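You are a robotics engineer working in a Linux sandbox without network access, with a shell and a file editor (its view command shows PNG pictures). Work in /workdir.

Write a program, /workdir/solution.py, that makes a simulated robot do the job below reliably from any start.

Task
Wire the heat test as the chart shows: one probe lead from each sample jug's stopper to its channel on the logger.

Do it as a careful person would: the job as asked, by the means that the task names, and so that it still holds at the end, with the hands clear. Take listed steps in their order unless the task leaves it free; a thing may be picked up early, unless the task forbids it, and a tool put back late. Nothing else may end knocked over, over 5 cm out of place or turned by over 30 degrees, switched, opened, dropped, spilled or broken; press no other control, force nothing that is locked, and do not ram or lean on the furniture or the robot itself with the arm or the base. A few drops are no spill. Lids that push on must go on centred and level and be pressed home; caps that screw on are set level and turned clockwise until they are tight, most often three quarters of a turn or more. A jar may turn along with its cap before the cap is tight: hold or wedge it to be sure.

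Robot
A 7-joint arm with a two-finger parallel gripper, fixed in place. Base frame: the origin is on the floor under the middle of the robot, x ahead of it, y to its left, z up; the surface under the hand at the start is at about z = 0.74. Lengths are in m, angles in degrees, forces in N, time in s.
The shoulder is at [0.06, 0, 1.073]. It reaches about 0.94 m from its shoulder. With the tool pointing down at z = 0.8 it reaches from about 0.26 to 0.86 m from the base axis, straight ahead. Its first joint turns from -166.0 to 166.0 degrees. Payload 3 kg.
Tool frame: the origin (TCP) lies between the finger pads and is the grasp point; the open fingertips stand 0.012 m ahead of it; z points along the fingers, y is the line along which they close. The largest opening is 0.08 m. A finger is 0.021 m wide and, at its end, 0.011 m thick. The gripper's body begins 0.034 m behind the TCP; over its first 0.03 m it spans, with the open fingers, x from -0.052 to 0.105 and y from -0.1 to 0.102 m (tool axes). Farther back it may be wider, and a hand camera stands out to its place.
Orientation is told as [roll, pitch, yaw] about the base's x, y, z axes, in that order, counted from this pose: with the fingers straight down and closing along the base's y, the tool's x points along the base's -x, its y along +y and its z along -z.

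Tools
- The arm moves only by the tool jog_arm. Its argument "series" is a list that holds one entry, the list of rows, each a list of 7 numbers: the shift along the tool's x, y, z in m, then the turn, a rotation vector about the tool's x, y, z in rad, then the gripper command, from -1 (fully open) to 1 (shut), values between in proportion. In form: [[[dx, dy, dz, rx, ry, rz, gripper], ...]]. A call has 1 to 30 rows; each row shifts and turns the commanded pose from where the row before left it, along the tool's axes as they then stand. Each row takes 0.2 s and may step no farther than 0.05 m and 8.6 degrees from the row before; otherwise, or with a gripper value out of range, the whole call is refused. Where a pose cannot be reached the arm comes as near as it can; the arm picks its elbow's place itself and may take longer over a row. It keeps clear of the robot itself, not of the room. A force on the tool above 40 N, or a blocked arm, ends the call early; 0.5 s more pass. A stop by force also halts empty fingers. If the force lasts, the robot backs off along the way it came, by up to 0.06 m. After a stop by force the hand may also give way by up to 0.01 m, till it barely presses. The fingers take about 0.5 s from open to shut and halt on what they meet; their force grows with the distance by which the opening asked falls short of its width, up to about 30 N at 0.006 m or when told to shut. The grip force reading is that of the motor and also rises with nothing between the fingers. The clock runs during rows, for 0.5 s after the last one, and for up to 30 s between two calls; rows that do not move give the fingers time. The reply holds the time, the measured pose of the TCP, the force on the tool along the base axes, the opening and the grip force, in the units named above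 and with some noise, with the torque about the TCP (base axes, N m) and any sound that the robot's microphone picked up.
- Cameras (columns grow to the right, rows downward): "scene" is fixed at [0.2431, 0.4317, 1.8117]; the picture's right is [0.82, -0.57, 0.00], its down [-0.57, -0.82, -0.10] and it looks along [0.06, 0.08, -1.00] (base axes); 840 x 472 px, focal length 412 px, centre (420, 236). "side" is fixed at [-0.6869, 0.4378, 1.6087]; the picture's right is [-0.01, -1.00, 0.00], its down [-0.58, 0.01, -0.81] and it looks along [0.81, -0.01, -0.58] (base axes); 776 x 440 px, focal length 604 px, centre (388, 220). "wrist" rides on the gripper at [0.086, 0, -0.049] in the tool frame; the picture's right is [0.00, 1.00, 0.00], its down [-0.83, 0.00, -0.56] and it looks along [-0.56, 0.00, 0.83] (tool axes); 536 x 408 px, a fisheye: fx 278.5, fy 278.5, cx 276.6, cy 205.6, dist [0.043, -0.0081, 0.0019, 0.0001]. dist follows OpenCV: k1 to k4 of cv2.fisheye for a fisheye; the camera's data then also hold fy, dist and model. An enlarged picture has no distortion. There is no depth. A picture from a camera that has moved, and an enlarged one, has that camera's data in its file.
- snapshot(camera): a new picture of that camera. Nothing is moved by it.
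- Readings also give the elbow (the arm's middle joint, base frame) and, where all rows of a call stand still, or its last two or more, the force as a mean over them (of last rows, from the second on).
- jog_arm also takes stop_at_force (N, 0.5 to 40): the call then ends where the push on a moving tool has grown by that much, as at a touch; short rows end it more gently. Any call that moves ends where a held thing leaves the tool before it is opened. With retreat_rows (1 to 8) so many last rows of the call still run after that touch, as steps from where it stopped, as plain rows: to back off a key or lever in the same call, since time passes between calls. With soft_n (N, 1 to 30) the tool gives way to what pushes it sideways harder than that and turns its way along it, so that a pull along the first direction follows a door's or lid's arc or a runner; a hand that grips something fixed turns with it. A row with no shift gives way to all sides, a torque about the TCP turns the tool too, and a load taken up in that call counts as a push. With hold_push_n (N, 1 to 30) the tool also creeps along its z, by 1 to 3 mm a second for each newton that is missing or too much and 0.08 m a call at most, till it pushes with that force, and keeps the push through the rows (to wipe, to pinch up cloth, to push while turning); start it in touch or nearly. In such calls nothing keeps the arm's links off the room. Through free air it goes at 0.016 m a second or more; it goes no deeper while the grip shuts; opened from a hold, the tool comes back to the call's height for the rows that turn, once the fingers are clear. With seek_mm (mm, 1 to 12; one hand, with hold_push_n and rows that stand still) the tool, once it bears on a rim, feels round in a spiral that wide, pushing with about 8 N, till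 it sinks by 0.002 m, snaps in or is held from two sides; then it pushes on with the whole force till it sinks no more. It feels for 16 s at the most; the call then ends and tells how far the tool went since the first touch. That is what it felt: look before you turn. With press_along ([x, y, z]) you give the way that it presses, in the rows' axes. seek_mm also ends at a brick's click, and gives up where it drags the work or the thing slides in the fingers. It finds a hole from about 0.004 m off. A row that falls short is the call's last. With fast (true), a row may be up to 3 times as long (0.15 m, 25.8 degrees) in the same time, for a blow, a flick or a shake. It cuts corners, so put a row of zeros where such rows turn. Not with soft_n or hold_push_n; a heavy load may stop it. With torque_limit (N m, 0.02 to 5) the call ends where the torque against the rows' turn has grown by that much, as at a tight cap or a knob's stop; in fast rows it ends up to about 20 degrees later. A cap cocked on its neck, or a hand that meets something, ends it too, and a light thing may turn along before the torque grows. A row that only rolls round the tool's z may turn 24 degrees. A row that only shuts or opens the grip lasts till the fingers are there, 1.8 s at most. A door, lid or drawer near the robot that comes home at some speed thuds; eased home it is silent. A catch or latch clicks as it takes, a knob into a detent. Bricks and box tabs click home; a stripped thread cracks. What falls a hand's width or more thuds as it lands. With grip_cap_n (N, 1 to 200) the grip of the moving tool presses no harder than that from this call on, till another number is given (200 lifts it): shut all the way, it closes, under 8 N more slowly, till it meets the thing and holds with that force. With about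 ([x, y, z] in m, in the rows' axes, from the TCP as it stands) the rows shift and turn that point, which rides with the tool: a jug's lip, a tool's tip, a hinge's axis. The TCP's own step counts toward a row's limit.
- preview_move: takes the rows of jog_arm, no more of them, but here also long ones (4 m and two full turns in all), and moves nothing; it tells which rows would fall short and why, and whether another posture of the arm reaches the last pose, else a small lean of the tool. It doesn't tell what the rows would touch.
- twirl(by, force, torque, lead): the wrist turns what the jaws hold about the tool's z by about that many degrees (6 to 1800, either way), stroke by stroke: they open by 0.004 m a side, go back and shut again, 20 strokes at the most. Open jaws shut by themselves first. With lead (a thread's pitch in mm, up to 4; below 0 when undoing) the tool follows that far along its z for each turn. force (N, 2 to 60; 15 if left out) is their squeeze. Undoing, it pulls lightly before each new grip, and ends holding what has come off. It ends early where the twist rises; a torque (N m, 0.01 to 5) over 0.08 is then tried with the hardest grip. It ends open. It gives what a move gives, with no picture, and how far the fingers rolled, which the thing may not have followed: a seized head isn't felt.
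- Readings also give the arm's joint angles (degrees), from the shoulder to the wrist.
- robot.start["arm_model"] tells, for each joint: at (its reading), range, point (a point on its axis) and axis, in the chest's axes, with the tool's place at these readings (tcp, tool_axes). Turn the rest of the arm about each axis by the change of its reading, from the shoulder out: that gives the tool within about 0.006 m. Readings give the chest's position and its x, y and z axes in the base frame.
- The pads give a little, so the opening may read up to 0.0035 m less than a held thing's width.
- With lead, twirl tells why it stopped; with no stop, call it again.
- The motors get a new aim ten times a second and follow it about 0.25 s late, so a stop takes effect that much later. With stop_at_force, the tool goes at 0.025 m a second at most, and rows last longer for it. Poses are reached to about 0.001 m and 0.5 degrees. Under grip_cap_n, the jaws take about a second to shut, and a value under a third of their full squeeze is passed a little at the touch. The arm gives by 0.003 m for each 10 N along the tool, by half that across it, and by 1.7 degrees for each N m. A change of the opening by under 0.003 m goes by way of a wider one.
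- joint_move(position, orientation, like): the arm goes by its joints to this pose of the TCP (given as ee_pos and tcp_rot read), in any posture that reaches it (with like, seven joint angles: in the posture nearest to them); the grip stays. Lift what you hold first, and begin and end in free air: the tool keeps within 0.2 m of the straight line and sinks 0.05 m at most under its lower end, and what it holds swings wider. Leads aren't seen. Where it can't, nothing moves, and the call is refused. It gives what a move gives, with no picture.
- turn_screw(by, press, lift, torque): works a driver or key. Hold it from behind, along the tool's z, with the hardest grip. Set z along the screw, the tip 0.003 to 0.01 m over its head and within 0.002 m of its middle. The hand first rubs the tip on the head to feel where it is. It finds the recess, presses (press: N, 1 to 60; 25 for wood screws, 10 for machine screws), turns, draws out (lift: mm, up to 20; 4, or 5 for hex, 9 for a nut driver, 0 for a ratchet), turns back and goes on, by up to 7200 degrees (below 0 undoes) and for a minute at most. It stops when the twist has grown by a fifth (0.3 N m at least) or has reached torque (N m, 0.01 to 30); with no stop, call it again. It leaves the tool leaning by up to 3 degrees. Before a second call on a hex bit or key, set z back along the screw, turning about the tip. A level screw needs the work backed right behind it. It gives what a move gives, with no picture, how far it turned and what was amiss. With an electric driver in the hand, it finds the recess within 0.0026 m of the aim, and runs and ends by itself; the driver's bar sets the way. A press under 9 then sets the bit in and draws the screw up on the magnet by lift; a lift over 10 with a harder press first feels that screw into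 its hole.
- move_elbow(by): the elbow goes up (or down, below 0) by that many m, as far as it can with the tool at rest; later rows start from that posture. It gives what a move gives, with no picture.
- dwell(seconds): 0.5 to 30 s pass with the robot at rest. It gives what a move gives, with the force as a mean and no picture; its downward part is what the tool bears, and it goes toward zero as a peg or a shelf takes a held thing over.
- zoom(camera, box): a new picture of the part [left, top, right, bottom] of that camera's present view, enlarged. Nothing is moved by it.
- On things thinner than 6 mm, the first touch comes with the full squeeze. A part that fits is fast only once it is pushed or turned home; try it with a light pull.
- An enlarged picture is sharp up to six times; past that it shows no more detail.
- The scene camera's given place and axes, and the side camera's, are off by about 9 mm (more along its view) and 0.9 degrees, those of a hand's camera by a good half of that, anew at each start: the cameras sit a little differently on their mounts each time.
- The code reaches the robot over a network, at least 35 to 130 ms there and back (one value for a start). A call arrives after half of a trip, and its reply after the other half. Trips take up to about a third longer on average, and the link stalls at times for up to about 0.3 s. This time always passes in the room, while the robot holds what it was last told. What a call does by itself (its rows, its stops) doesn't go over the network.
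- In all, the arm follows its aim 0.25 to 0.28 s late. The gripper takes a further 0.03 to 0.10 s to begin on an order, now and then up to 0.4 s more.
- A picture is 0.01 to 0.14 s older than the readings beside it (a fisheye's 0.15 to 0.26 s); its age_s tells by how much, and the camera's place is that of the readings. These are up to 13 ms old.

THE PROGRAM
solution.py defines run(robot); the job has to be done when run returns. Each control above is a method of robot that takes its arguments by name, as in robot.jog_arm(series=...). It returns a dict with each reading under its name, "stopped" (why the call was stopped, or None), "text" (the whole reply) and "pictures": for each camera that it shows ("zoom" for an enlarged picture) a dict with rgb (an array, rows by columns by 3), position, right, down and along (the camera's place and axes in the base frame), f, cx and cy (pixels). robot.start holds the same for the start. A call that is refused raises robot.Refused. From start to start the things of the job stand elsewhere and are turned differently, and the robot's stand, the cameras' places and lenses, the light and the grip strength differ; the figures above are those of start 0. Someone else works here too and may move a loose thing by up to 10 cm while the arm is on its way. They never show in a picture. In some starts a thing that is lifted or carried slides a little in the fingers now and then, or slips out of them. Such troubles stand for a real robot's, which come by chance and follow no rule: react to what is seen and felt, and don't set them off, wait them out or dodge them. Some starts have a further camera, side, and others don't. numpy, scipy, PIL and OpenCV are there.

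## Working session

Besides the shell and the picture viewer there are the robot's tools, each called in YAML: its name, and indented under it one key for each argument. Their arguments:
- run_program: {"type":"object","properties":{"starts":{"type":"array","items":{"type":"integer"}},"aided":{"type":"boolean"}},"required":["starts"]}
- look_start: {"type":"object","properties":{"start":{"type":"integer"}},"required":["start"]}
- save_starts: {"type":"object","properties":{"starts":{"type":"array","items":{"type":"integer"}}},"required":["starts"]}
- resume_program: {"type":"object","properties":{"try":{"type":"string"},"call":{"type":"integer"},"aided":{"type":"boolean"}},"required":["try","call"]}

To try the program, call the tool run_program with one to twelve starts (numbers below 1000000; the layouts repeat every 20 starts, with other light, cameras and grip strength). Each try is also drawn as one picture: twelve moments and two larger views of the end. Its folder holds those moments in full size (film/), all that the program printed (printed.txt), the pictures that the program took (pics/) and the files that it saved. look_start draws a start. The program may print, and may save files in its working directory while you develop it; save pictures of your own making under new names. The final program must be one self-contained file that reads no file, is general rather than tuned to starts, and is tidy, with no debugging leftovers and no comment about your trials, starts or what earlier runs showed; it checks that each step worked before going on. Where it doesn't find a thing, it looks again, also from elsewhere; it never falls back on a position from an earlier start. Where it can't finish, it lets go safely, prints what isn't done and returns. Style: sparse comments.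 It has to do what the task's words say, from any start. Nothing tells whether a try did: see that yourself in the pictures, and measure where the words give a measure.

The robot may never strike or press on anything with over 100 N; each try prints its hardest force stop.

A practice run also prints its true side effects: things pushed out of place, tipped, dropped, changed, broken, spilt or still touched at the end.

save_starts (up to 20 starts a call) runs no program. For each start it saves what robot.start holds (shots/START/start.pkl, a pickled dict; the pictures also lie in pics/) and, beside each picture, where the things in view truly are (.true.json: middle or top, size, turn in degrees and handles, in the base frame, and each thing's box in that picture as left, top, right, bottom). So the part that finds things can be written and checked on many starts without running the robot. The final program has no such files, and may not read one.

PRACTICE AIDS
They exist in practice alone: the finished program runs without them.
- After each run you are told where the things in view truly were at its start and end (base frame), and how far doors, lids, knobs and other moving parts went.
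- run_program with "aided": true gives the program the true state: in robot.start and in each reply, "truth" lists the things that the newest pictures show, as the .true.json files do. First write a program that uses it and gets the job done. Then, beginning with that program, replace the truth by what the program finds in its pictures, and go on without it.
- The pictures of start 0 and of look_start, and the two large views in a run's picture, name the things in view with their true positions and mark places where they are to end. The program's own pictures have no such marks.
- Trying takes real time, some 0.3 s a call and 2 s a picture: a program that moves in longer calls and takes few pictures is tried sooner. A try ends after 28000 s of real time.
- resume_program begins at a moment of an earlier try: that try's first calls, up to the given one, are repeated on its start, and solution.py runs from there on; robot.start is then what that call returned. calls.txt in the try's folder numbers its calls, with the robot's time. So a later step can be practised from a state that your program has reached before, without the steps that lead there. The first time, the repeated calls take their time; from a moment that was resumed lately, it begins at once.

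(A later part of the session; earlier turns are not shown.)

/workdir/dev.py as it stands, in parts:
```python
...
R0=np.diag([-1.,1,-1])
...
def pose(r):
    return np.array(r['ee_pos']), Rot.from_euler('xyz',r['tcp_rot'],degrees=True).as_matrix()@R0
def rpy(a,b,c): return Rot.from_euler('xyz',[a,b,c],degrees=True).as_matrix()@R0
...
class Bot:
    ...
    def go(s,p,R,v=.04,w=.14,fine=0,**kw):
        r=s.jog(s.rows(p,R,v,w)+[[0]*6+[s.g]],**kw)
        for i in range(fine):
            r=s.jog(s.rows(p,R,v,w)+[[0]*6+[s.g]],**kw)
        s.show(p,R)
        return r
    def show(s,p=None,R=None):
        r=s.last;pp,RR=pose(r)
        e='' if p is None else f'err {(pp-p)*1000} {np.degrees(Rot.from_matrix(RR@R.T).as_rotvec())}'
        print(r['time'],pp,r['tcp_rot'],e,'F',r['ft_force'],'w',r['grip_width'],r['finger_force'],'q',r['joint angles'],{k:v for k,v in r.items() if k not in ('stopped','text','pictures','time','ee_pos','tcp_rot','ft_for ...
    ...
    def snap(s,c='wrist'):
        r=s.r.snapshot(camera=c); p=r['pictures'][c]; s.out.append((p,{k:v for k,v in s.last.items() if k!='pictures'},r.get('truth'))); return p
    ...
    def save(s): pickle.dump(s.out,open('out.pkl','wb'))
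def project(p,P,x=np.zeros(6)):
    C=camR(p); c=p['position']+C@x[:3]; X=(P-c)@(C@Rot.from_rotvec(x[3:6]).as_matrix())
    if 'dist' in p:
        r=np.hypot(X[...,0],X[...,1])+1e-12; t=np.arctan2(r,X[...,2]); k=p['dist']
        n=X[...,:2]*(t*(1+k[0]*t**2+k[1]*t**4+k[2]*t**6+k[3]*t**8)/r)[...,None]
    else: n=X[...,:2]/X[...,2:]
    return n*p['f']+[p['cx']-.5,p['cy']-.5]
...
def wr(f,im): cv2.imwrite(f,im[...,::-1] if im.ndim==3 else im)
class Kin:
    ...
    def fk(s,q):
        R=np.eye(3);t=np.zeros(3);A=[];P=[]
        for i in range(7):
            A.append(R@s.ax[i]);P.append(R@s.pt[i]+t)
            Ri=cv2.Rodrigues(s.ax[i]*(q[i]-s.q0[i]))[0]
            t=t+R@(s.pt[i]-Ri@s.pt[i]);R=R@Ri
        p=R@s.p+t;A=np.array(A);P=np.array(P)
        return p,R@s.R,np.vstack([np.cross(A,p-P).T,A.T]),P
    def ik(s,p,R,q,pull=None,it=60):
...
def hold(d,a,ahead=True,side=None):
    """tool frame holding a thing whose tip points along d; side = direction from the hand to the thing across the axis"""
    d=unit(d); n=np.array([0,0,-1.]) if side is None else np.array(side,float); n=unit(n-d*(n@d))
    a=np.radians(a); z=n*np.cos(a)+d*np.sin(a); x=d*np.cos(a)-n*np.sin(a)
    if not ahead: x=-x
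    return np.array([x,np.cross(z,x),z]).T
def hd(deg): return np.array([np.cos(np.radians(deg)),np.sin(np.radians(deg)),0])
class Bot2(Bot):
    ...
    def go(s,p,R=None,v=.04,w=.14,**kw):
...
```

View /workdir/v/a.png

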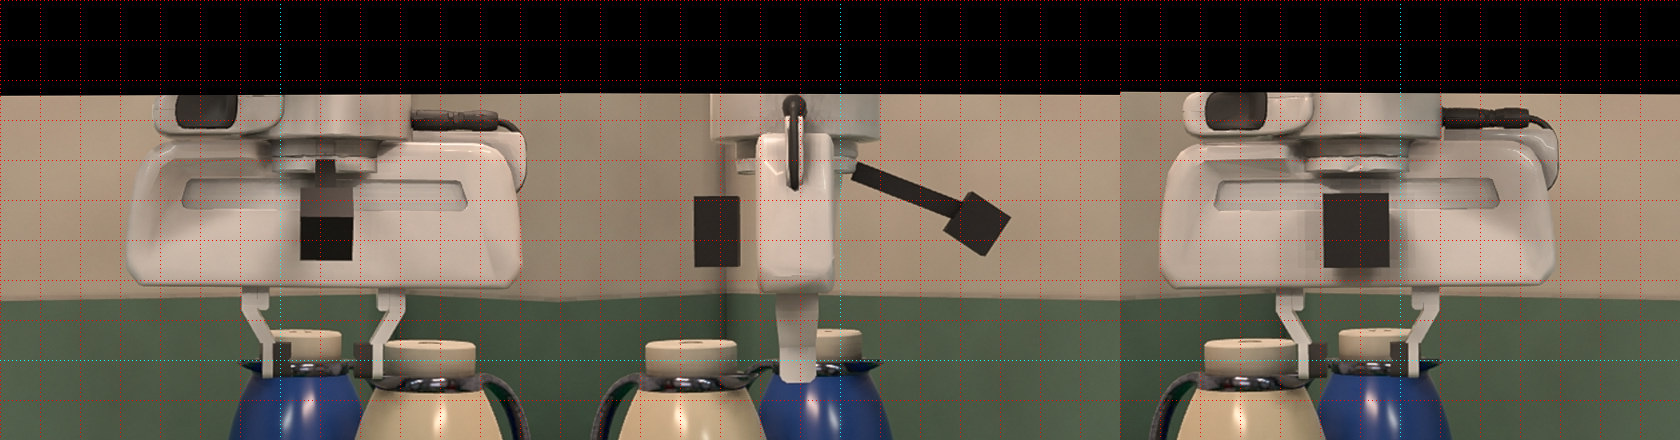

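View /workdir/v/b.png

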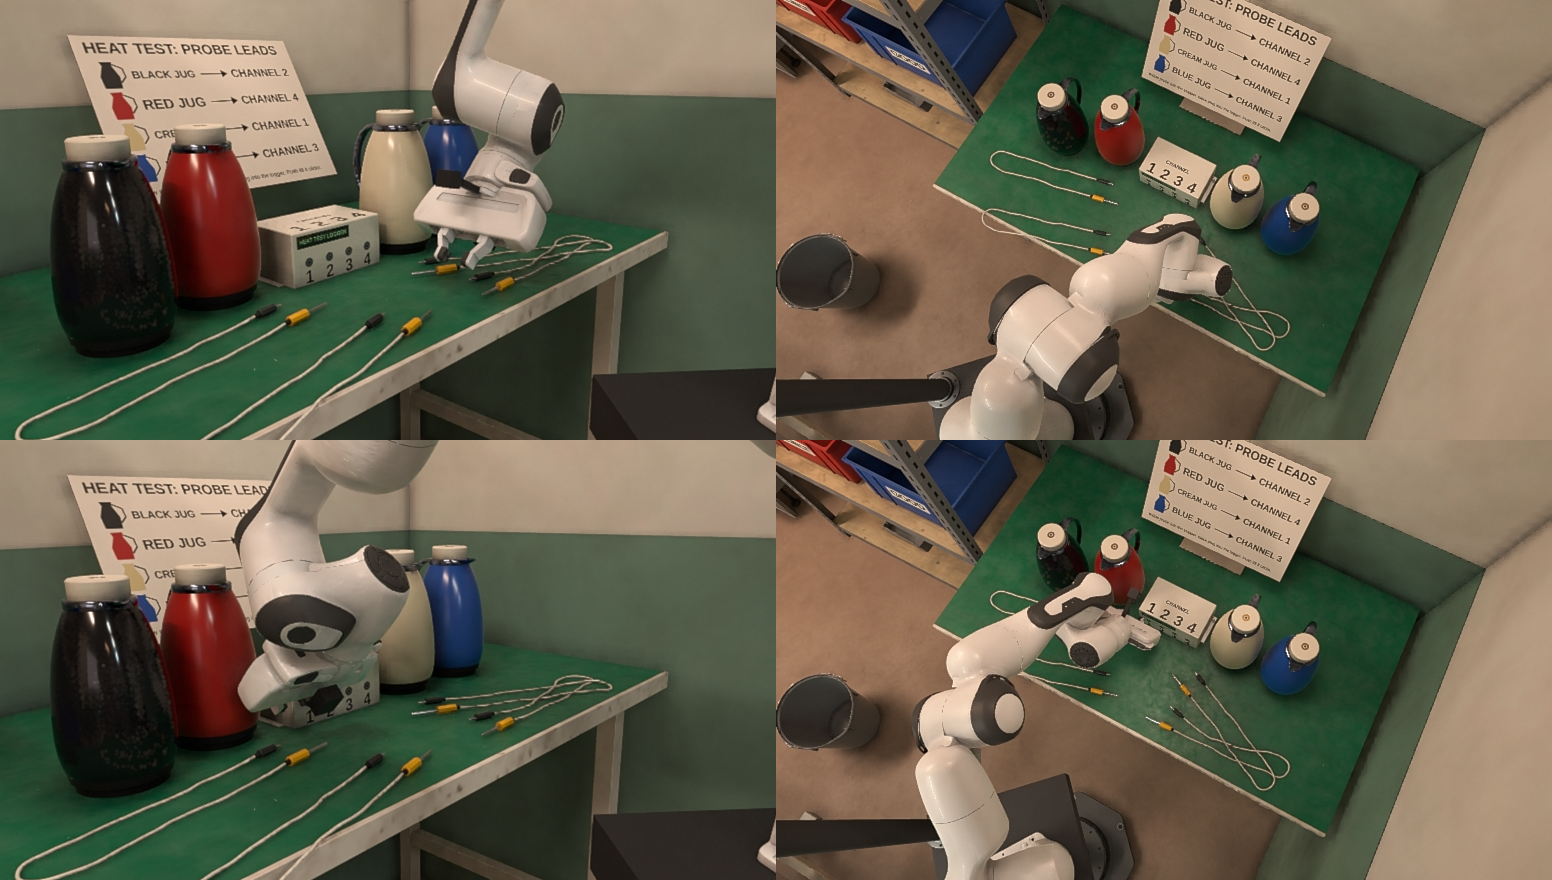

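```bash
cd /workdir; cat > solution.py <<'EOF'
import sys; sys.path.insert(0,'/workdir')
from dev import *
def run(robot):
    b=Bot2(robot); b.g=.2; K=Kin(robot.start)
    def jm(p,R,q):
        q,e=K.ik(np.array(p),R,np.radians(q),it=10)
        q,e=K.ik(np.array(p),R,q,it=10)
        print('want',np.degrees(q).round(1),e)
        t=time.time()
        try: b.last=robot.joint_move(position=[float(x) for x in p],orientation=Rot.from_matrix(R@R0).as_euler('xyz',degrees=True).tolist(),like=np.degrees(q).tolist())
        except robot.Refused as e: print('REFUSED',e)
        print(time.time()-t,[l for l in b.last['text'].split('\n')[11:] if 'chest' not in l])
        b.cmd=(np.array(p),R); b.show(np.array(p),R); print('   fk err',(K.fk(np.radians(b.last['joint angles']))[0]-pose(b.last)[0])*1000)
    V=hd(45);Z=np.array([0,0,1.])
    jm([.36,.42,1.05],rpy(0,0,45),[50,0,0,130,0,50,0])
    jm([.36,.42,1.05],rpy(0,0,45),[20,0,30,130,0,50,0])
    jm([.42,.36,.9],hold(hd(135),45),[41, 20, -5, 133, 68, 52, 21])
    jm([.42,.5,.86],hold(V,45),[109, 57, -47, 110, 151, 15, 78])
    b.go([.43,.51,.82],v=.02);b.snap('scene');b.snap('side')
    b.go([.42,.5,.86],v=.02)
    jm([.42,.5,.95],hold(V,45),[10, 49, 43, 116, -140, 32, -61])
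    jm([.36,.42,1.05],rpy(0,0,45),[50,0,0,130,0,50,0])
    jm([.42,.5,.9],hold(V,45),[10, 49, 43, 116, -140, 32, -61])
    b.go([.43,.51,.82],v=.02);b.snap('scene');b.snap('side')
    b.go([.42,.5,.9],v=.02)
    jm([.42,.5,.9],hold(V,45),[48, 33, 22, 133, -139, 37, -28])
    jm([.425,.5,.9],hold(V,45),[48, 33, 22, 133, -139, 37, -28])
    b.go([.43,.51,.82],v=.02);b.snap('scene');b.snap('side')
    b.save()
EOF
```

```text
(no output)
```

run_program:
  starts: [17]

```text
start 17: the program ran to its end; ended at 33 s after 20 calls; force stops 0; side effects: none; picture: runs/010_start17/film.png
truly, at the start (base frame, m): probe lead middle [0.151, 0.515, 0.741]; temperature probe middle [0.314, 0.392, 0.746], turned -120.0 degrees; jack plug middle [0.324, 0.446, 0.746], turned -120.0 degrees; probe lead middle [0.203, 0.672, 0.742]; temperature probe middle [0.356, 0.536, 0.746], turned -126.0 degrees; jack plug middle [0.371, 0.589, 0.746], turned 86.0 degrees; probe lead middle [0.601, 0.144, 0.743]; temperature probe middle [0.435, 0.268, 0.747], turned 49.0 degrees; jack plug middle [0.488, 0.284, 0.746], turned 32.0 degrees; probe lead middle [0.614, 0.17, 0.743]; temperature probe middle [0.522, 0.351, 0.746], turned 21.0 degrees; jack plug middle [0.576, 0.353, 0.746], turned 20.0 degrees; sample jug middle [0.458, 0.688, 0.862], turned -137.0 degrees; sample jug middle [0.317, 0.765, 0.862], turned -135.0 degrees; sample jug middle [0.703, 0.42, 0.862], turned -135.0 degrees
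truly, at the end (base frame, m): probe lead middle [0.151, 0.515, 0.741]; temperature probe middle [0.314, 0.392, 0.746], turned -120.0 degrees; jack plug middle [0.324, 0.446, 0.746], turned -120.0 degrees; probe lead middle [0.203, 0.672, 0.742]; temperature probe middle [0.356, 0.536, 0.746], turned -126.0 degrees; jack plug middle [0.371, 0.589, 0.746], turned 86.0 degrees; probe lead middle [0.601, 0.144, 0.743]; temperature probe middle [0.435, 0.268, 0.747], turned 49.0 degrees; jack plug middle [0.488, 0.284, 0.746], turned 32.0 degrees; probe lead middle [0.614, 0.17, 0.743]; temperature probe middle [0.522, 0.351, 0.746], turned 21.0 degrees; jack plug middle [0.576, 0.353, 0.746], turned 20.0 degrees; sample jug middle [0.458, 0.688, 0.862], turned -137.0 degrees; sample jug middle [0.317, 0.765, 0.862], turned -135.0 degrees; sample jug middle [0.703, 0.42, 0.862], turned -135.0 degrees; sample jug middle [0.809, 0.314, 0.862], turned -135.0 degrees
 143.2, 10.8, 74.4] {}
   fk err [ 0.6289 -0.0266  0.2678]
10.2 [0.4294 0.51   0.8194] [-0.1, 45.2, -134.9] err [-0.6  0.  -0.6] [ 0.1914 -0.0913  0.1708] F [-0.5, 0.6, -0.5] w 0.0322 0.1 q [106.0, 50.5, -46.5, 111.8, 146.6, 13.5, 74.7] {}
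11.5 [0.4198 0.4998 0.8602] [-0.1, 45.2, -134.9] err [-0.2 -0.2  0.2] [ 0.1914 -0.0913  0.1708] F [-0.2, 0.2, -0.9] w 0.0322 0.0 q [108.2, 42.9, -47.9, 115.9, 143.7, 10.6, 73.4] {}
want [   2.7   23.2   47.8  123.7 -114.2   15.5  -75.1] 5.578801654593729e-16
4.473602056503296 []
18.3 [0.4196 0.4995 0.95  ] [0.0, 45.0, -135.1] err [-0.4 -0.5  0. ] [ 0.  -0.  -0.1] F [0.2, 0.0, 0.0] w 0.0322 0.0 q [4.1, 22.5, 46.3, 123.7, -114.1, 14.9, -74.5] {}
   fk err [-0.0595 -0.0097  0.0687]
want [ 52.2  -4.    2.2 126.6   0.2  57.5   9.3] 2.220446049250313e-16
2.529329776763916 []
21.8 [0.3601 0.42   1.0499] [0.0, 0.1, 44.7] err [ 0.1  0.  -0.1] [-0.0705  0.0709 -0.3   ] F [-1.0, -0.4, 0.6] w 0.0322 0.0 q [47.7, -4.0, 6.7, 126.4, 0.5, 57.6, 9.4] {}
   fk err [0.1176 0.5515 0.7864]
want [   4.    31.    47.3  122.5 -125.    20.7  -68.1] 1.9229626863835638e-16
2.4052178859710693 []
25.5 [0.4203 0.4999 0.8995] [0.4, 45.1, -134.7] err [ 0.3 -0.1 -0.5] [-0.1284 -0.2709  0.0169] F [-0.2, 0.4, -1.1] w 0.0322 0.0 q [5.3, 30.4, 46.0, 122.3, -125.2, 20.3, -67.5] {}
   fk err [-0.2597  0.3739  0.2656]
27.0 [0.4295 0.5106 0.8199] [0.3, 45.1, -134.8] err [-0.5  0.6 -0.1] [-0.0788 -0.2207 -0.0123] F [0.1, 0.9, 0.1] w 0.0322 0.1 q [8.9, 43.8, 42.9, 116.8, -136.3, 26.8, -62.8] {}
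28.8 [0.4205 0.4991 0.8994] [0.3, 45.0, -134.9] err [ 0.5 -0.9 -0.6] [-0.1499 -0.1501 -0.1121] F [0.7, -0.6, -0.2] w 0.0322 0.0 q [6.3, 29.9, 44.8, 122.2, -125.3, 19.6, -66.7] {}
want [  38.6   23.    11.4  117.9 -133.2    8.3  -46.7] 4.1910000110727263e-16
1.701369047164917 []
30.5 [0.4203 0.4995 0.9005] [0.0, 45.1, -135.1] err [ 0.3 -0.5  0.5] [ 0.0706 -0.0708 -0.1   ] F [-0.3, 1.0, -0.7] w 0.0322 0.1 q [37.1, 23.0, 12.9, 118.2, -132.6, 8.8, -47.7] {}
   fk err [-0.1001  0.1946  0.0735]
want [  38.6   23.5   11.   117.2 -133.4    7.8  -46.8] 2.7194799110210365e-16
0.567347526550293 []
31.3 [0.4249 0.5    0.9   ] [0.1, 45.1, -135.1] err [-0.1  0.   0. ] [ 0.0206 -0.1207 -0.1708] F [0.3, -0.2, 0.3] w 0.0322 0.0 q [36.9, 23.5, 12.7, 117.5, -132.6, 8.5, -48.1] {}
   fk err [ 0.2741 -0.134   0.0531]
33.0 [0.4315 0.5102 0.8199] [0.1, 45.0, -135.1] err [ 1.5  0.2 -0.1] [-0.05   -0.05   -0.1707] F [0.8, 0.2, -0.4] w 0.0322 0.0 q [34.0, 35.4, 17.4, 112.7, -142.5, 15.6, -41.2] {}
```

```bash
cd /workdir; cat runs/010_start17/printed.txt | cut -c1-260; cat > t.py <<'EOF'
from dev import *
out=pickle.load(open('runs/010_start17/out.pkl','rb'))
K=Kin(pickle.load(open('shots/17/start.pkl','rb')))
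ims=[]
for p,r,_ in out:
    pp,R,J,P=K.fk(np.radians(r['joint angles']));A=J[3:].T
    W=P[4];a5,a6,a7=A[4],A[5],A[6]; P7=P[6]+a7*((W-P[6])@a7)
    sp=[(W,.052),(W+a6*.07,.055),(W-a5*.07+a6*.09,.04),(W-a5*.13+a6*.08,.04),(W-a5*.19+a6*.04,.055),(W-a5*.25,.06),(W-a5*.32,.065),(P[3],.09),(P7-a7*.04,.052),(P7+a7*.01,.052),(P7+a7*.06,.047),((W+P7)/2,.052)]
    im=p['rgb'].copy()
    for c,rad in sp:
        u=project(p,c); z=(c-p['position'])@p['along']
        cv2.circle(im,tuple(int(x) for x in u),int(rad*p['f']/z),(255,0,0),1)
    u=project(p,pp);cv2.circle(im,tuple(int(x) for x in u),3,(0,255,255),1)
    ims.append(im[:440,150:700])
print((pp-P7)@a7,np.linalg.norm(W-P7))
wr('v/a.png',np.vstack([np.hstack(ims[::2]),np.hstack(ims[1::2])]))
EOF
python3 t.py
```

```text
want [ 52.2  -4.    2.2 126.6   0.2  57.5   9.3] 2.220446049250313e-16
1.759206771850586 []
2.1 [0.3597 0.42   1.0497] [0.1, 0.0, 45.1] err [-0.3  0.  -0.3] [0.0706 0.0708 0.1   ] F [-0.8, 0.2, -0.9] w 0.0801 0.0 q [56.8, -4.1, -2.3, 126.7, -0.1, 57.4, 9.5] {}
   fk err [-0.0852 -0.2829  0.0252]
/workdir/dev.py:89: RuntimeWarning: divide by zero encountered in scalar divide
  q=np.clip(q+d*min(1,.3/np.abs(d).max()),*s.lim.T)
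want [ 21.9  -4.8  32.1 126.6   3.   57.5   7.2] 0.0
1.4875380992889404 []
3.7 [0.3603 0.4201 1.0498] [0.1, 0.0, 45.0] err [ 0.3  0.1 -0.2] [ 0.0707  0.0707 -0.    ] F [0.6, 0.2, -0.3] w 0.0801 0.1 q [22.1, -4.7, 31.8, 126.5, 3.0, 57.5, 7.2] {}
   fk err [0.1558 0.1483 0.349 ]
want [ 40.6  16.5  -8.4 127.1  53.8  63.   40.2] 5.147892387644517e-16
1.5813004970550537 []
5.6 [0.4197 0.3596 0.9   ] [0.2, 45.1, -45.0] err [-0.3 -0.4  0. ] [ 0.1706 -0.0292 -0.1415] F [0.3, 0.1, -0.1] w 0.0801 0.1 q [38.4, 16.3, -6.1, 127.3, 53.5, 62.5, 40.2] {}
   fk err [0.2752 0.3043 0.2245]
want [110.   44.3 -49.5 116.3 141.4  11.4  77.4] 3.885780586188048e-16
3.41325306892395 []
8.5 [0.4201 0.5001 0.8601] [-0.1, 45.2, -135.0] err [0.1 0.1 0.1] [ 0.1913 -0.0915  0.0708] F [0.6, 0.2, -0.2] w 0.0801 0.0 q [108.6, 43.4, -48.4, 115.9, 143.2, 10.8, 74.4] {}
   fk err [ 0.6289 -0.0266  0.2678]
10.2 [0.4294 0.51   0.8194] [-0.1, 45.2, -134.9] err [-0.6  0.  -0.6] [ 0.1914 -0.0913  0.1708] F [-0.5, 0.6, -0.5] w 0.0322 0.1 q [106.0, 50.5, -46.5, 111.8, 146.6, 13.5, 74.7] {}
11.5 [0.4198 0.4998 0.8602] [-0.1, 45.2, -134.9] err [-0.2 -0.2  0.2] [ 0.1914 -0.0913  0.1708] F [-0.2, 0.2, -0.9] w 0.0322 0.0 q [108.2, 42.9, -47.9, 115.9, 143.7, 10.6, 73.4] {}
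want [   2.7   23.2   47.8  123.7 -114.2   15.5  -75.1] 5.578801654593729e-16
4.473602056503296 []
18.3 [0.4196 0.4995 0.95  ] [0.0, 45.0, -135.1] err [-0.4 -0.5  0. ] [ 0.  -0.  -0.1] F [0.2, 0.0, 0.0] w 0.0322 0.0 q [4.1, 22.5, 46.3, 123.7, -114.1, 14.9, -74.5] {}
   fk err [-0.0595 -0.0097  0.0687]
want [ 52.2  -4.    2.2 126.6   0.2  57.5   9.3] 2.220446049250313e-16
2.529329776763916 []
21.8 [0.3601 0.42   1.0499] [0.0, 0.1, 44.7] err [ 0.1  0.  -0.1] [-0.0705  0.0709 -0.3   ] F [-1.0, -0.4, 0.6] w 0.0322 0.0 q [47.7, -4.0, 6.7, 126.4, 0.5, 57.6, 9.4] {}
   fk err [0.1176 0.5515 0.7864]
want [   4.    31.    47.3  122.5 -125.    20.7  -68.1] 1.9229626863835638e-16
2.4052178859710693 []
25.5 [0.4203 0.4999 0.8995] [0.4, 45.1, -134.7] err [ 0.3 -0.1 -0.5] [-0.1284 -0.2709  0.0169] F [-0.2, 0.4, -1.1] w 0.0322 0.0 q [5.3, 30.4, 46.0, 122.3, -125.2, 20.3, -67.5] {}
   fk err [-0.2597  0.3739  0.2656]
27.0 [0.4295 0.5106 0.8199] [0.3, 45.1, -134.8] err [-0.5  0.6 -0.1] [-0.0788 -0.2207 -0.0123] F [0.1, 0.9, 0.1] w 0.0322 0.1 q [8.9, 43.8, 42.9, 116.8, -136.3, 26.8, -62.8] {}
28.8 [0.4205 0.4991 0.8994] [0.3, 45.0, -134.9] err [ 0.5 -0.9 -0.6] [-0.1499 -0.1501 -0.1121] F [0.7, -0.6, -0.2] w 0.0322 0.0 q [6.3, 29.9, 44.8, 122.2, -125.3, 19.6, -66.7] {}
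want [  38.6   23.    11.4  117.9 -133.2    8.3  -46.7] 4.1910000110727263e-16
1.701369047164917 []
30.5 [0.4203 0.4995 0.9005] [0.0, 45.1, -135.1] err [ 0.3 -0.5  0.5] [ 0.0706 -0.0708 -0.1   ] F [-0.3, 1.0, -0.7] w 0.0322 0.1 q [37.1, 23.0, 12.9, 118.2, -132.6, 8.8, -47.7] {}
   fk err [-0.1001  0.1946  0.0735]
want [  38.6   23.5   11.   117.2 -133.4    7.8  -46.8] 2.7194799110210365e-16
0.567347526550293 []
31.3 [0.4249 0.5    0.9   ] [0.1, 45.1, -135.1] err [-0.1  0.   0. ] [ 0.0206 -0.1207 -0.1708] F [0.3, -0.2, 0.3] w 0.0322 0.0 q [36.9, 23.5, 12.7, 117.5, -132.6, 8.5, -48.1] {}
   fk err [ 0.2741 -0.134   0.0531]
33.0 [0.4315 0.5102 0.8199] [0.1, 45.0, -135.1] err [ 1.5  0.2 -0.1] [-0.05   -0.05   -0.1707] F [0.8, 0.2, -0.4] w 0.0322 0.0 q [34.0, 35.4, 17.4, 112.7, -142.5, 15.6, -41.2] {}
0.20698457586030827 0.08800835244481926
```

View /workdir/v/a.png

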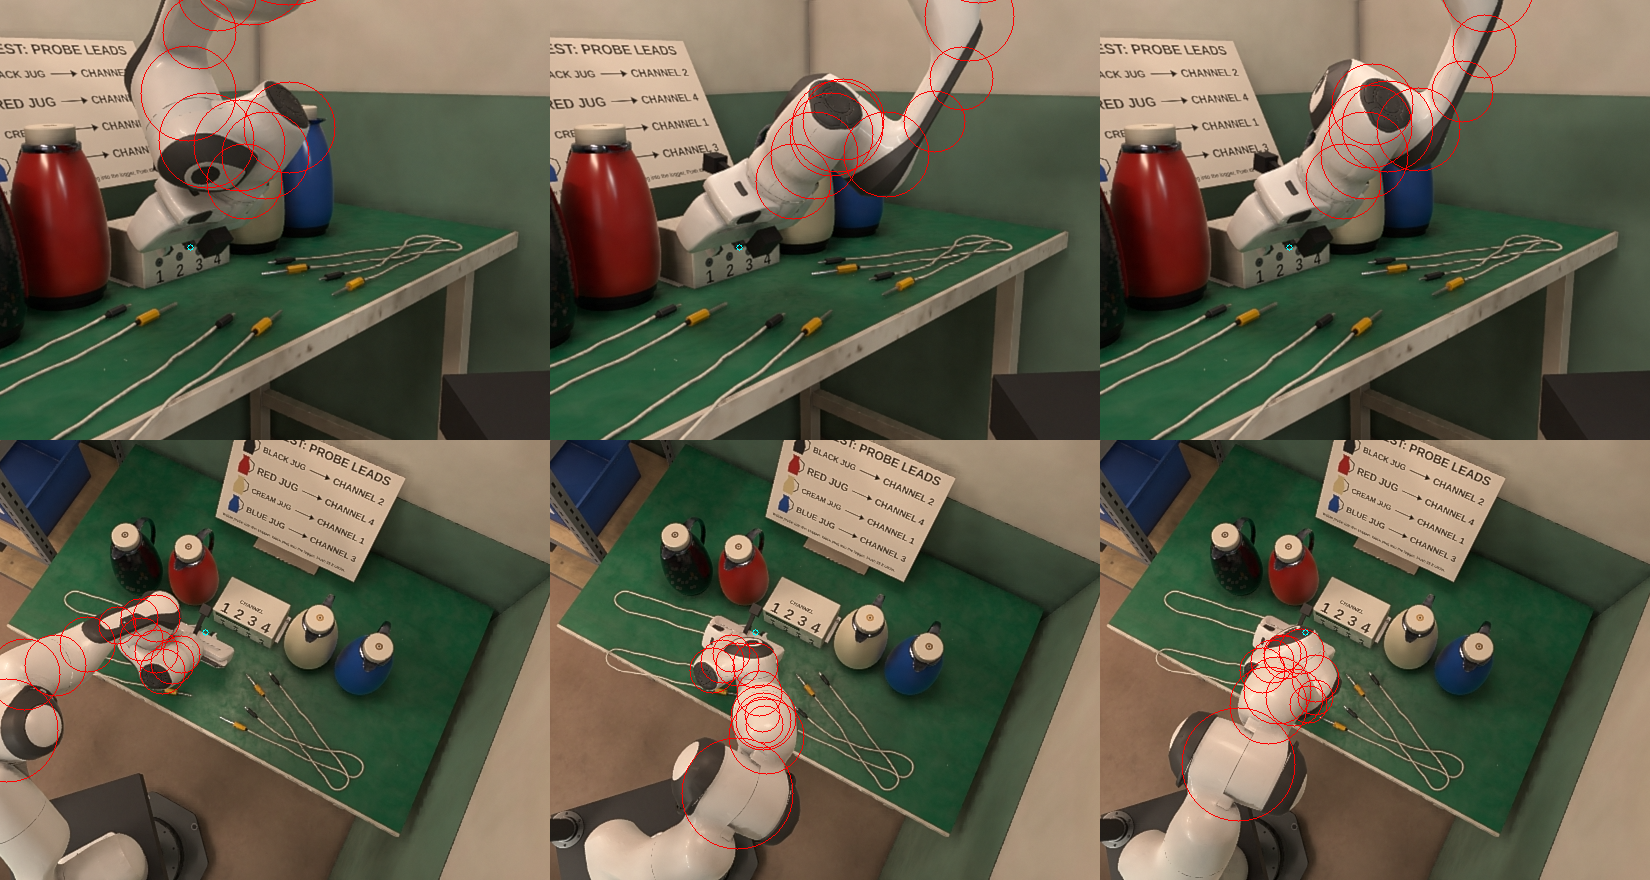

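```bash
cd /workdir; ls; ls runs v | head -100; cat dev.py; cat mont.py; cat ba.py; cat solution.py
```

```text
__pycache__
ba.py
cal0.pkl
cal0b.pkl
dev.py
mont.py
pics
runs
shots
solution.py
start0
t.py
v
runs:
002_start0
003_start0
004_start0
005_start0
006_start0
007_start0
008_start0
009_start17
010_start17

v:
a.png
b.png
sc0.png
sc1.png
sc2.png
sc3.png
sc4.png
import numpy as np, pickle, os, time, cv2
from scipy.spatial.transform import Rotation as Rot
np.set_printoptions(precision=4,suppress=True,linewidth=160)
R0=np.diag([-1.,1,-1])
CAMP=np.array([.086,0,-.049])
def unit(v): v=np.array(v,float); return v/np.linalg.norm(v)
def pose(r):
    return np.array(r['ee_pos']), Rot.from_euler('xyz',r['tcp_rot'],degrees=True).as_matrix()@R0
def rpy(a,b,c): return Rot.from_euler('xyz',[a,b,c],degrees=True).as_matrix()@R0
def rot(ax,deg): return Rot.from_rotvec(unit(ax)*np.radians(deg)).as_matrix()
def camR(p): return np.array([p['right'],p['down'],p['along']]).T
class Bot:
    def __init__(s,robot):
        s.r=robot; s.last=robot.start; s.g=-1; s.out=[]
    def rows(s,p,R,v=.04,w=.14):
        p0,Ra=pose(s.last); p=np.array(p)
        rv=Rot.from_matrix(Ra.T@R).as_rotvec()
        n=int(max(np.linalg.norm(p-p0)/v,np.linalg.norm(rv)/w))+1
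        rows=[];Rc=Ra
        for i in range(n):
            rows.append(list(Rc.T@(p-p0)/n)+list(rv/n)+[s.g]); Rc=Rc@Rot.from_rotvec(rv/n).as_matrix()
        return rows
    def jog(s,rows,**kw):
        for i in range(0,len(rows),30):
            r=s.r.jog_arm(series=[[list(map(float,x)) for x in rows[i:i+30]]],**kw); s.last=r
            if r['stopped']: print('STOPPED',r['stopped']); break
        return r
    def go(s,p,R,v=.04,w=.14,fine=0,**kw):
        r=s.jog(s.rows(p,R,v,w)+[[0]*6+[s.g]],**kw)
        for i in range(fine):
            r=s.jog(s.rows(p,R,v,w)+[[0]*6+[s.g]],**kw)
        s.show(p,R)
        return r
    def show(s,p=None,R=None):
        r=s.last;pp,RR=pose(r)
        e='' if p is None else f'err {(pp-p)*1000} {np.degrees(Rot.from_matrix(RR@R.T).as_rotvec())}'
        print(r['time'],pp,r['tcp_rot'],e,'F',r['ft_force'],'w',r['grip_width'],r['finger_force'],'q',r['joint angles'],{k:v for k,v in r.items() if k not in ('stopped','text','pictures','time','ee_pos','tcp_rot','ft_force','moment','grip_width','finger_force','joint angles','elbow','chest position','chest axes','truth',"joints allow a turn about the tool's z of")})
    def grip(s,g,**kw):
        s.g=g; s.jog([[0]*6+[g]]*3,**kw); s.show()
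    def snap(s,c='wrist'):
        r=s.r.snapshot(camera=c); p=r['pictures'][c]; s.out.append((p,{k:v for k,v in s.last.items() if k!='pictures'},r.get('truth'))); return p
    def zoom(s,c,b):
        r=s.r.zoom(camera=c,box=[int(x) for x in b]); p=r['pictures']['zoom']; s.out.append((p,{k:v for k,v in s.last.items() if k!='pictures'},r.get('truth'))); return p
    def zoomat(s,P,half,c='wrist'):
        if c=='wrist':
            w=s.r.start['pictures'].get('wrist') or s.snap()
            p,R=pose(s.last); d=R.T@(np.array(P)-p)-CAMP
            a=np.radians(34.3); x=np.array([d[1],-np.cos(a)*d[0]-np.sin(a)*d[2],-np.sin(a)*d[0]+np.cos(a)*d[2]])
            r=np.hypot(*x[:2]); t=np.arctan2(r,x[2]); k=w['dist']; td=t*(1+k[0]*t**2+k[1]*t**4)
            u=np.array([w['cx'],w['cy']])+w['f']*td*x[:2]/r
        else:
            w=s.r.start['pictures'].get(c) or s.snap(c)
            x=camR(w).T@(np.array(P)-w['position']); u=np.array([w['cx'],w['cy']])+w['f']*x[:2]/x[2]
        H,W=w['rgb'].shape[:2]
        return s.zoom(c,[max(0,u[0]-half),max(0,u[1]-half),min(W,u[0]+half),min(H,u[1]+half)])
    def save(s): pickle.dump(s.out,open('out.pkl','wb'))
def project(p,P,x=np.zeros(6)):
    C=camR(p); c=p['position']+C@x[:3]; X=(P-c)@(C@Rot.from_rotvec(x[3:6]).as_matrix())
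    if 'dist' in p:
        r=np.hypot(X[...,0],X[...,1])+1e-12; t=np.arctan2(r,X[...,2]); k=p['dist']
        n=X[...,:2]*(t*(1+k[0]*t**2+k[1]*t**4+k[2]*t**6+k[3]*t**8)/r)[...,None]
    else: n=X[...,:2]/X[...,2:]
    return n*p['f']+[p['cx']-.5,p['cy']-.5]
def ortho(p,c,a,b,w,h,res,x=np.zeros(6)):
    i,j=np.meshgrid((np.arange(w)-w/2)*res,(np.arange(h)-h/2)*res)
    P=np.array(c)+i[...,None]*a+j[...,None]*b
    u=project(p,P,x).astype(np.float32)
    return cv2.remap(p['rgb'],u[...,0],u[...,1],cv2.INTER_CUBIC)
def wr(f,im): cv2.imwrite(f,im[...,::-1] if im.ndim==3 else im)
class Kin:
    def __init__(s,start):
        m=start['arm_model']; s.q0=np.radians(m['at']); s.lim=np.radians(m['range']); s.pt=np.array(m['point'])+start['chest position']; s.ax=np.array([unit(a) for a in m['axis']])
        s.p=np.array(m['tcp'])+start['chest position']; s.R=Rot.from_matrix(np.array(m['tool_axes']).T).as_matrix()
    def fk(s,q):
        R=np.eye(3);t=np.zeros(3);A=[];P=[]
        for i in range(7):
            A.append(R@s.ax[i]);P.append(R@s.pt[i]+t)
            Ri=cv2.Rodrigues(s.ax[i]*(q[i]-s.q0[i]))[0]
            t=t+R@(s.pt[i]-Ri@s.pt[i]);R=R@Ri
        p=R@s.p+t;A=np.array(A);P=np.array(P)
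        return p,R@s.R,np.vstack([np.cross(A,p-P).T,A.T]),P
    def ik(s,p,R,q,pull=None,it=60):
        q=q.copy()
        for k in range(it):
            pp,RR,J,_=s.fk(q); e=np.r_[p-pp,cv2.Rodrigues(R@RR.T)[0].ravel()]
            Ji=J.T@np.linalg.inv(J@J.T+1e-4*np.eye(6)); d=Ji@e
            mid=s.lim.mean(1);h=(s.lim[:,1]-s.lim[:,0])/2
            if k<it-10: d+=(np.eye(7)-Ji@J)@(-((q-mid)/h)**5*.5)
            q=np.clip(q+d*min(1,.3/np.abs(d).max()),*s.lim.T)
        return q,np.linalg.norm(e)
def hold(d,a,ahead=True,side=None):
    """tool frame holding a thing whose tip points along d; side = direction from the hand to the thing across the axis"""
    d=unit(d); n=np.array([0,0,-1.]) if side is None else np.array(side,float); n=unit(n-d*(n@d))
    a=np.radians(a); z=n*np.cos(a)+d*np.sin(a); x=d*np.cos(a)-n*np.sin(a)
    if not ahead: x=-x
    return np.array([x,np.cross(z,x),z]).T
def hd(deg): return np.array([np.cos(np.radians(deg)),np.sin(np.radians(deg)),0])
class Bot2(Bot):
    def __init__(s,robot):
        Bot.__init__(s,robot); s.cmd=pose(s.last)
    def rows(s,p,R,v=.04,w=.14):
        p0,Ra=s.cmd; p=np.array(p)
        rv=Rot.from_matrix(Ra.T@R).as_rotvec()
        n=int(max(np.linalg.norm(p-p0)/v,np.linalg.norm(rv)/w))+1
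        rows=[];Rc=Ra
        for i in range(n):
            rows.append(list(Rc.T@(p-p0)/n)+list(rv/n)+[s.g]); Rc=Rc@Rot.from_rotvec(rv/n).as_matrix()
        return rows
    def go(s,p,R=None,v=.04,w=.14,**kw):
        R=s.cmd[1] if R is None else R
        r=s.jog(s.rows(p,R,v,w),**kw)
        s.cmd=(np.array(p),R)
        s.show(p,R)
        ex=[l for l in r['text'].split('\n') if l.split(':')[0] not in r]
        if ex: print('   TEXT',ex)
        if r['stopped'] or np.linalg.norm(pose(r)[0]-p)>.005: s.cmd=pose(r)
        return r
    def dwell(s,t=.5): s.last=s.r.dwell(seconds=t); s.show()
import sys
from PIL import Image
def mont(files,out,cols=3,scale=1.0,rot=False):
    ims=[Image.open(f).convert('RGB') for f in files]
    if rot: ims=[i.rotate(180) for i in ims]
    ims=[i.resize((int(i.width*scale),int(i.height*scale)),Image.LANCZOS) for i in ims]
    w=max(i.width for i in ims);h=max(i.height for i in ims)
    o=Image.new('RGB',(w*min(cols,len(ims)),h*((len(ims)+cols-1)//cols)))
    for k,i in enumerate(ims): o.paste(i,((k%cols)*w,(k//cols)*h))
    o.save(out)
if __name__=='__main__':
    mont(sys.argv[4:],sys.argv[1],int(sys.argv[2]),float(sys.argv[3]))
from dev import *
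from scipy.optimize import least_squares
out=pickle.load(open('runs/004_start0/out.pkl','rb'))
x0=pickle.load(open('cal0.pkl','rb'))
def proj(x,p,P,half=.5):
    dR=Rot.from_rotvec(x[3:6]).as_matrix()
    C=camR(p); c=p['position']+C@x[:3]; X=(C@dR).T@(P-c)
    return p['f']*X[:2]/X[2]+[p['cx']-half,p['cy']-half],X[2]
obs=[]
for i,(p,r,_) in enumerate(out):
    G=cv2.cvtColor(p['rgb'],cv2.COLOR_RGB2GRAY).astype(np.float32)
    for k in range(4):
        (x,y),z=proj(x0,p,x0[6+3*k:9+3*k])
        n=int(.011*p['f']/z)
        if min(x,y)<n or max(x,y)>536-n: continue
        sub=cv2.resize(G[int(y)-n:int(y)+n,int(x)-n:int(x)+n],None,fx=4,fy=4,interpolation=cv2.INTER_CUBIC)
        th=(np.percentile(sub,75)+np.percentile(sub,12))/2
        cs,_=cv2.findContours((sub<th).astype(np.uint8),cv2.RETR_EXTERNAL,cv2.CHAIN_APPROX_NONE)
        c=[c for c in cs if cv2.pointPolygonTest(c,(4*n,4*n),False)>0]
        if not c: continue
        e=cv2.fitEllipse(c[0]); 
        if abs(cv2.contourArea(c[0])/(np.pi/4*e[1][0]*e[1][1])-1)>.02: continue
        u=(np.array(e[0])+.5)/4-.5+[int(x)-n,int(y)-n]
        obs.append((i,k,u,e[1][1]/4))
print(len(obs))
for mode in (0,1,2):
  def res(x):
    o=[]
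    for i,k,u,_ in obs:
        p=dict(out[i][0]); 
        if mode>=1: p['f']*=1+x[18]
        uu,z=proj(x,p,x[6+3*k:9+3*k])
        if mode==2:
            n=(uu-[p['cx'],p['cy']])/p['f']; uu=uu+p['f']*n*x[19]*(n@n)
        o+=list((uu-u)*z/p['f']*1000)
    return np.array(o+list(x[18:]*.01))
  s=least_squares(res,np.r_[x0,0,0]);print(s.x[:3]*1000,np.degrees(s.x[3:6]),s.x[18:]);P=s.x[6:18].reshape(4,3);print(P,np.linalg.norm(np.diff(P,axis=0),axis=1),res(s.x).std())
  print(np.sqrt(np.diag(np.linalg.inv(s.jac.T@s.jac)))*.1*1000)
  r=res(s.x)[:-2].reshape(-1,2)
  if mode==0:
    for i in range(len(out)): print(i,[r[j].round(2).tolist() for j,o in enumerate(obs) if o[0]==i])
    pickle.dump(s.x,open('cal0b.pkl','wb'))
for p,r,_ in out:
    pp,R=pose(r); print(R.T@(p['position']-pp), (R.T@camR(p)).ravel())
import sys; sys.path.insert(0,'/workdir')
from dev import *
def run(robot):
    b=Bot2(robot); b.g=.2; K=Kin(robot.start)
    def jm(p,R,q):
        q,e=K.ik(np.array(p),R,np.radians(q),it=10)
        q,e=K.ik(np.array(p),R,q,it=10)
        print('want',np.degrees(q).round(1),e)
        t=time.time()
        try: b.last=robot.joint_move(position=[float(x) for x in p],orientation=Rot.from_matrix(R@R0).as_euler('xyz',degrees=True).tolist(),like=np.degrees(q).tolist())
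        except robot.Refused as e: print('REFUSED',e)
        print(time.time()-t,[l for l in b.last['text'].split('\n')[11:] if 'chest' not in l])
        b.cmd=(np.array(p),R); b.show(np.array(p),R); print('   fk err',(K.fk(np.radians(b.last['joint angles']))[0]-pose(b.last)[0])*1000)
    V=hd(45);Z=np.array([0,0,1.])
    jm([.36,.42,1.05],rpy(0,0,45),[50,0,0,130,0,50,0])
    jm([.36,.42,1.05],rpy(0,0,45),[20,0,30,130,0,50,0])
    jm([.42,.36,.9],hold(hd(135),45),[41, 20, -5, 133, 68, 52, 21])
    jm([.42,.5,.86],hold(V,45),[109, 57, -47, 110, 151, 15, 78])
    b.go([.43,.51,.82],v=.02);b.snap('scene');b.snap('side')
    b.go([.42,.5,.86],v=.02)
    jm([.42,.5,.95],hold(V,45),[10, 49, 43, 116, -140, 32, -61])
    jm([.36,.42,1.05],rpy(0,0,45),[50,0,0,130,0,50,0])
    jm([.42,.5,.9],hold(V,45),[10, 49, 43, 116, -140, 32, -61])
    b.go([.43,.51,.82],v=.02);b.snap('scene');b.snap('side')
    b.go([.42,.5,.9],v=.02)
    jm([.42,.5,.9],hold(V,45),[48, 33, 22, 133, -139, 37, -28])
    jm([.425,.5,.9],hold(V,45),[48, 33, 22, 133, -139, 37, -28])
    b.go([.43,.51,.82],v=.02);b.snap('scene');b.snap('side')
    b.save()
```

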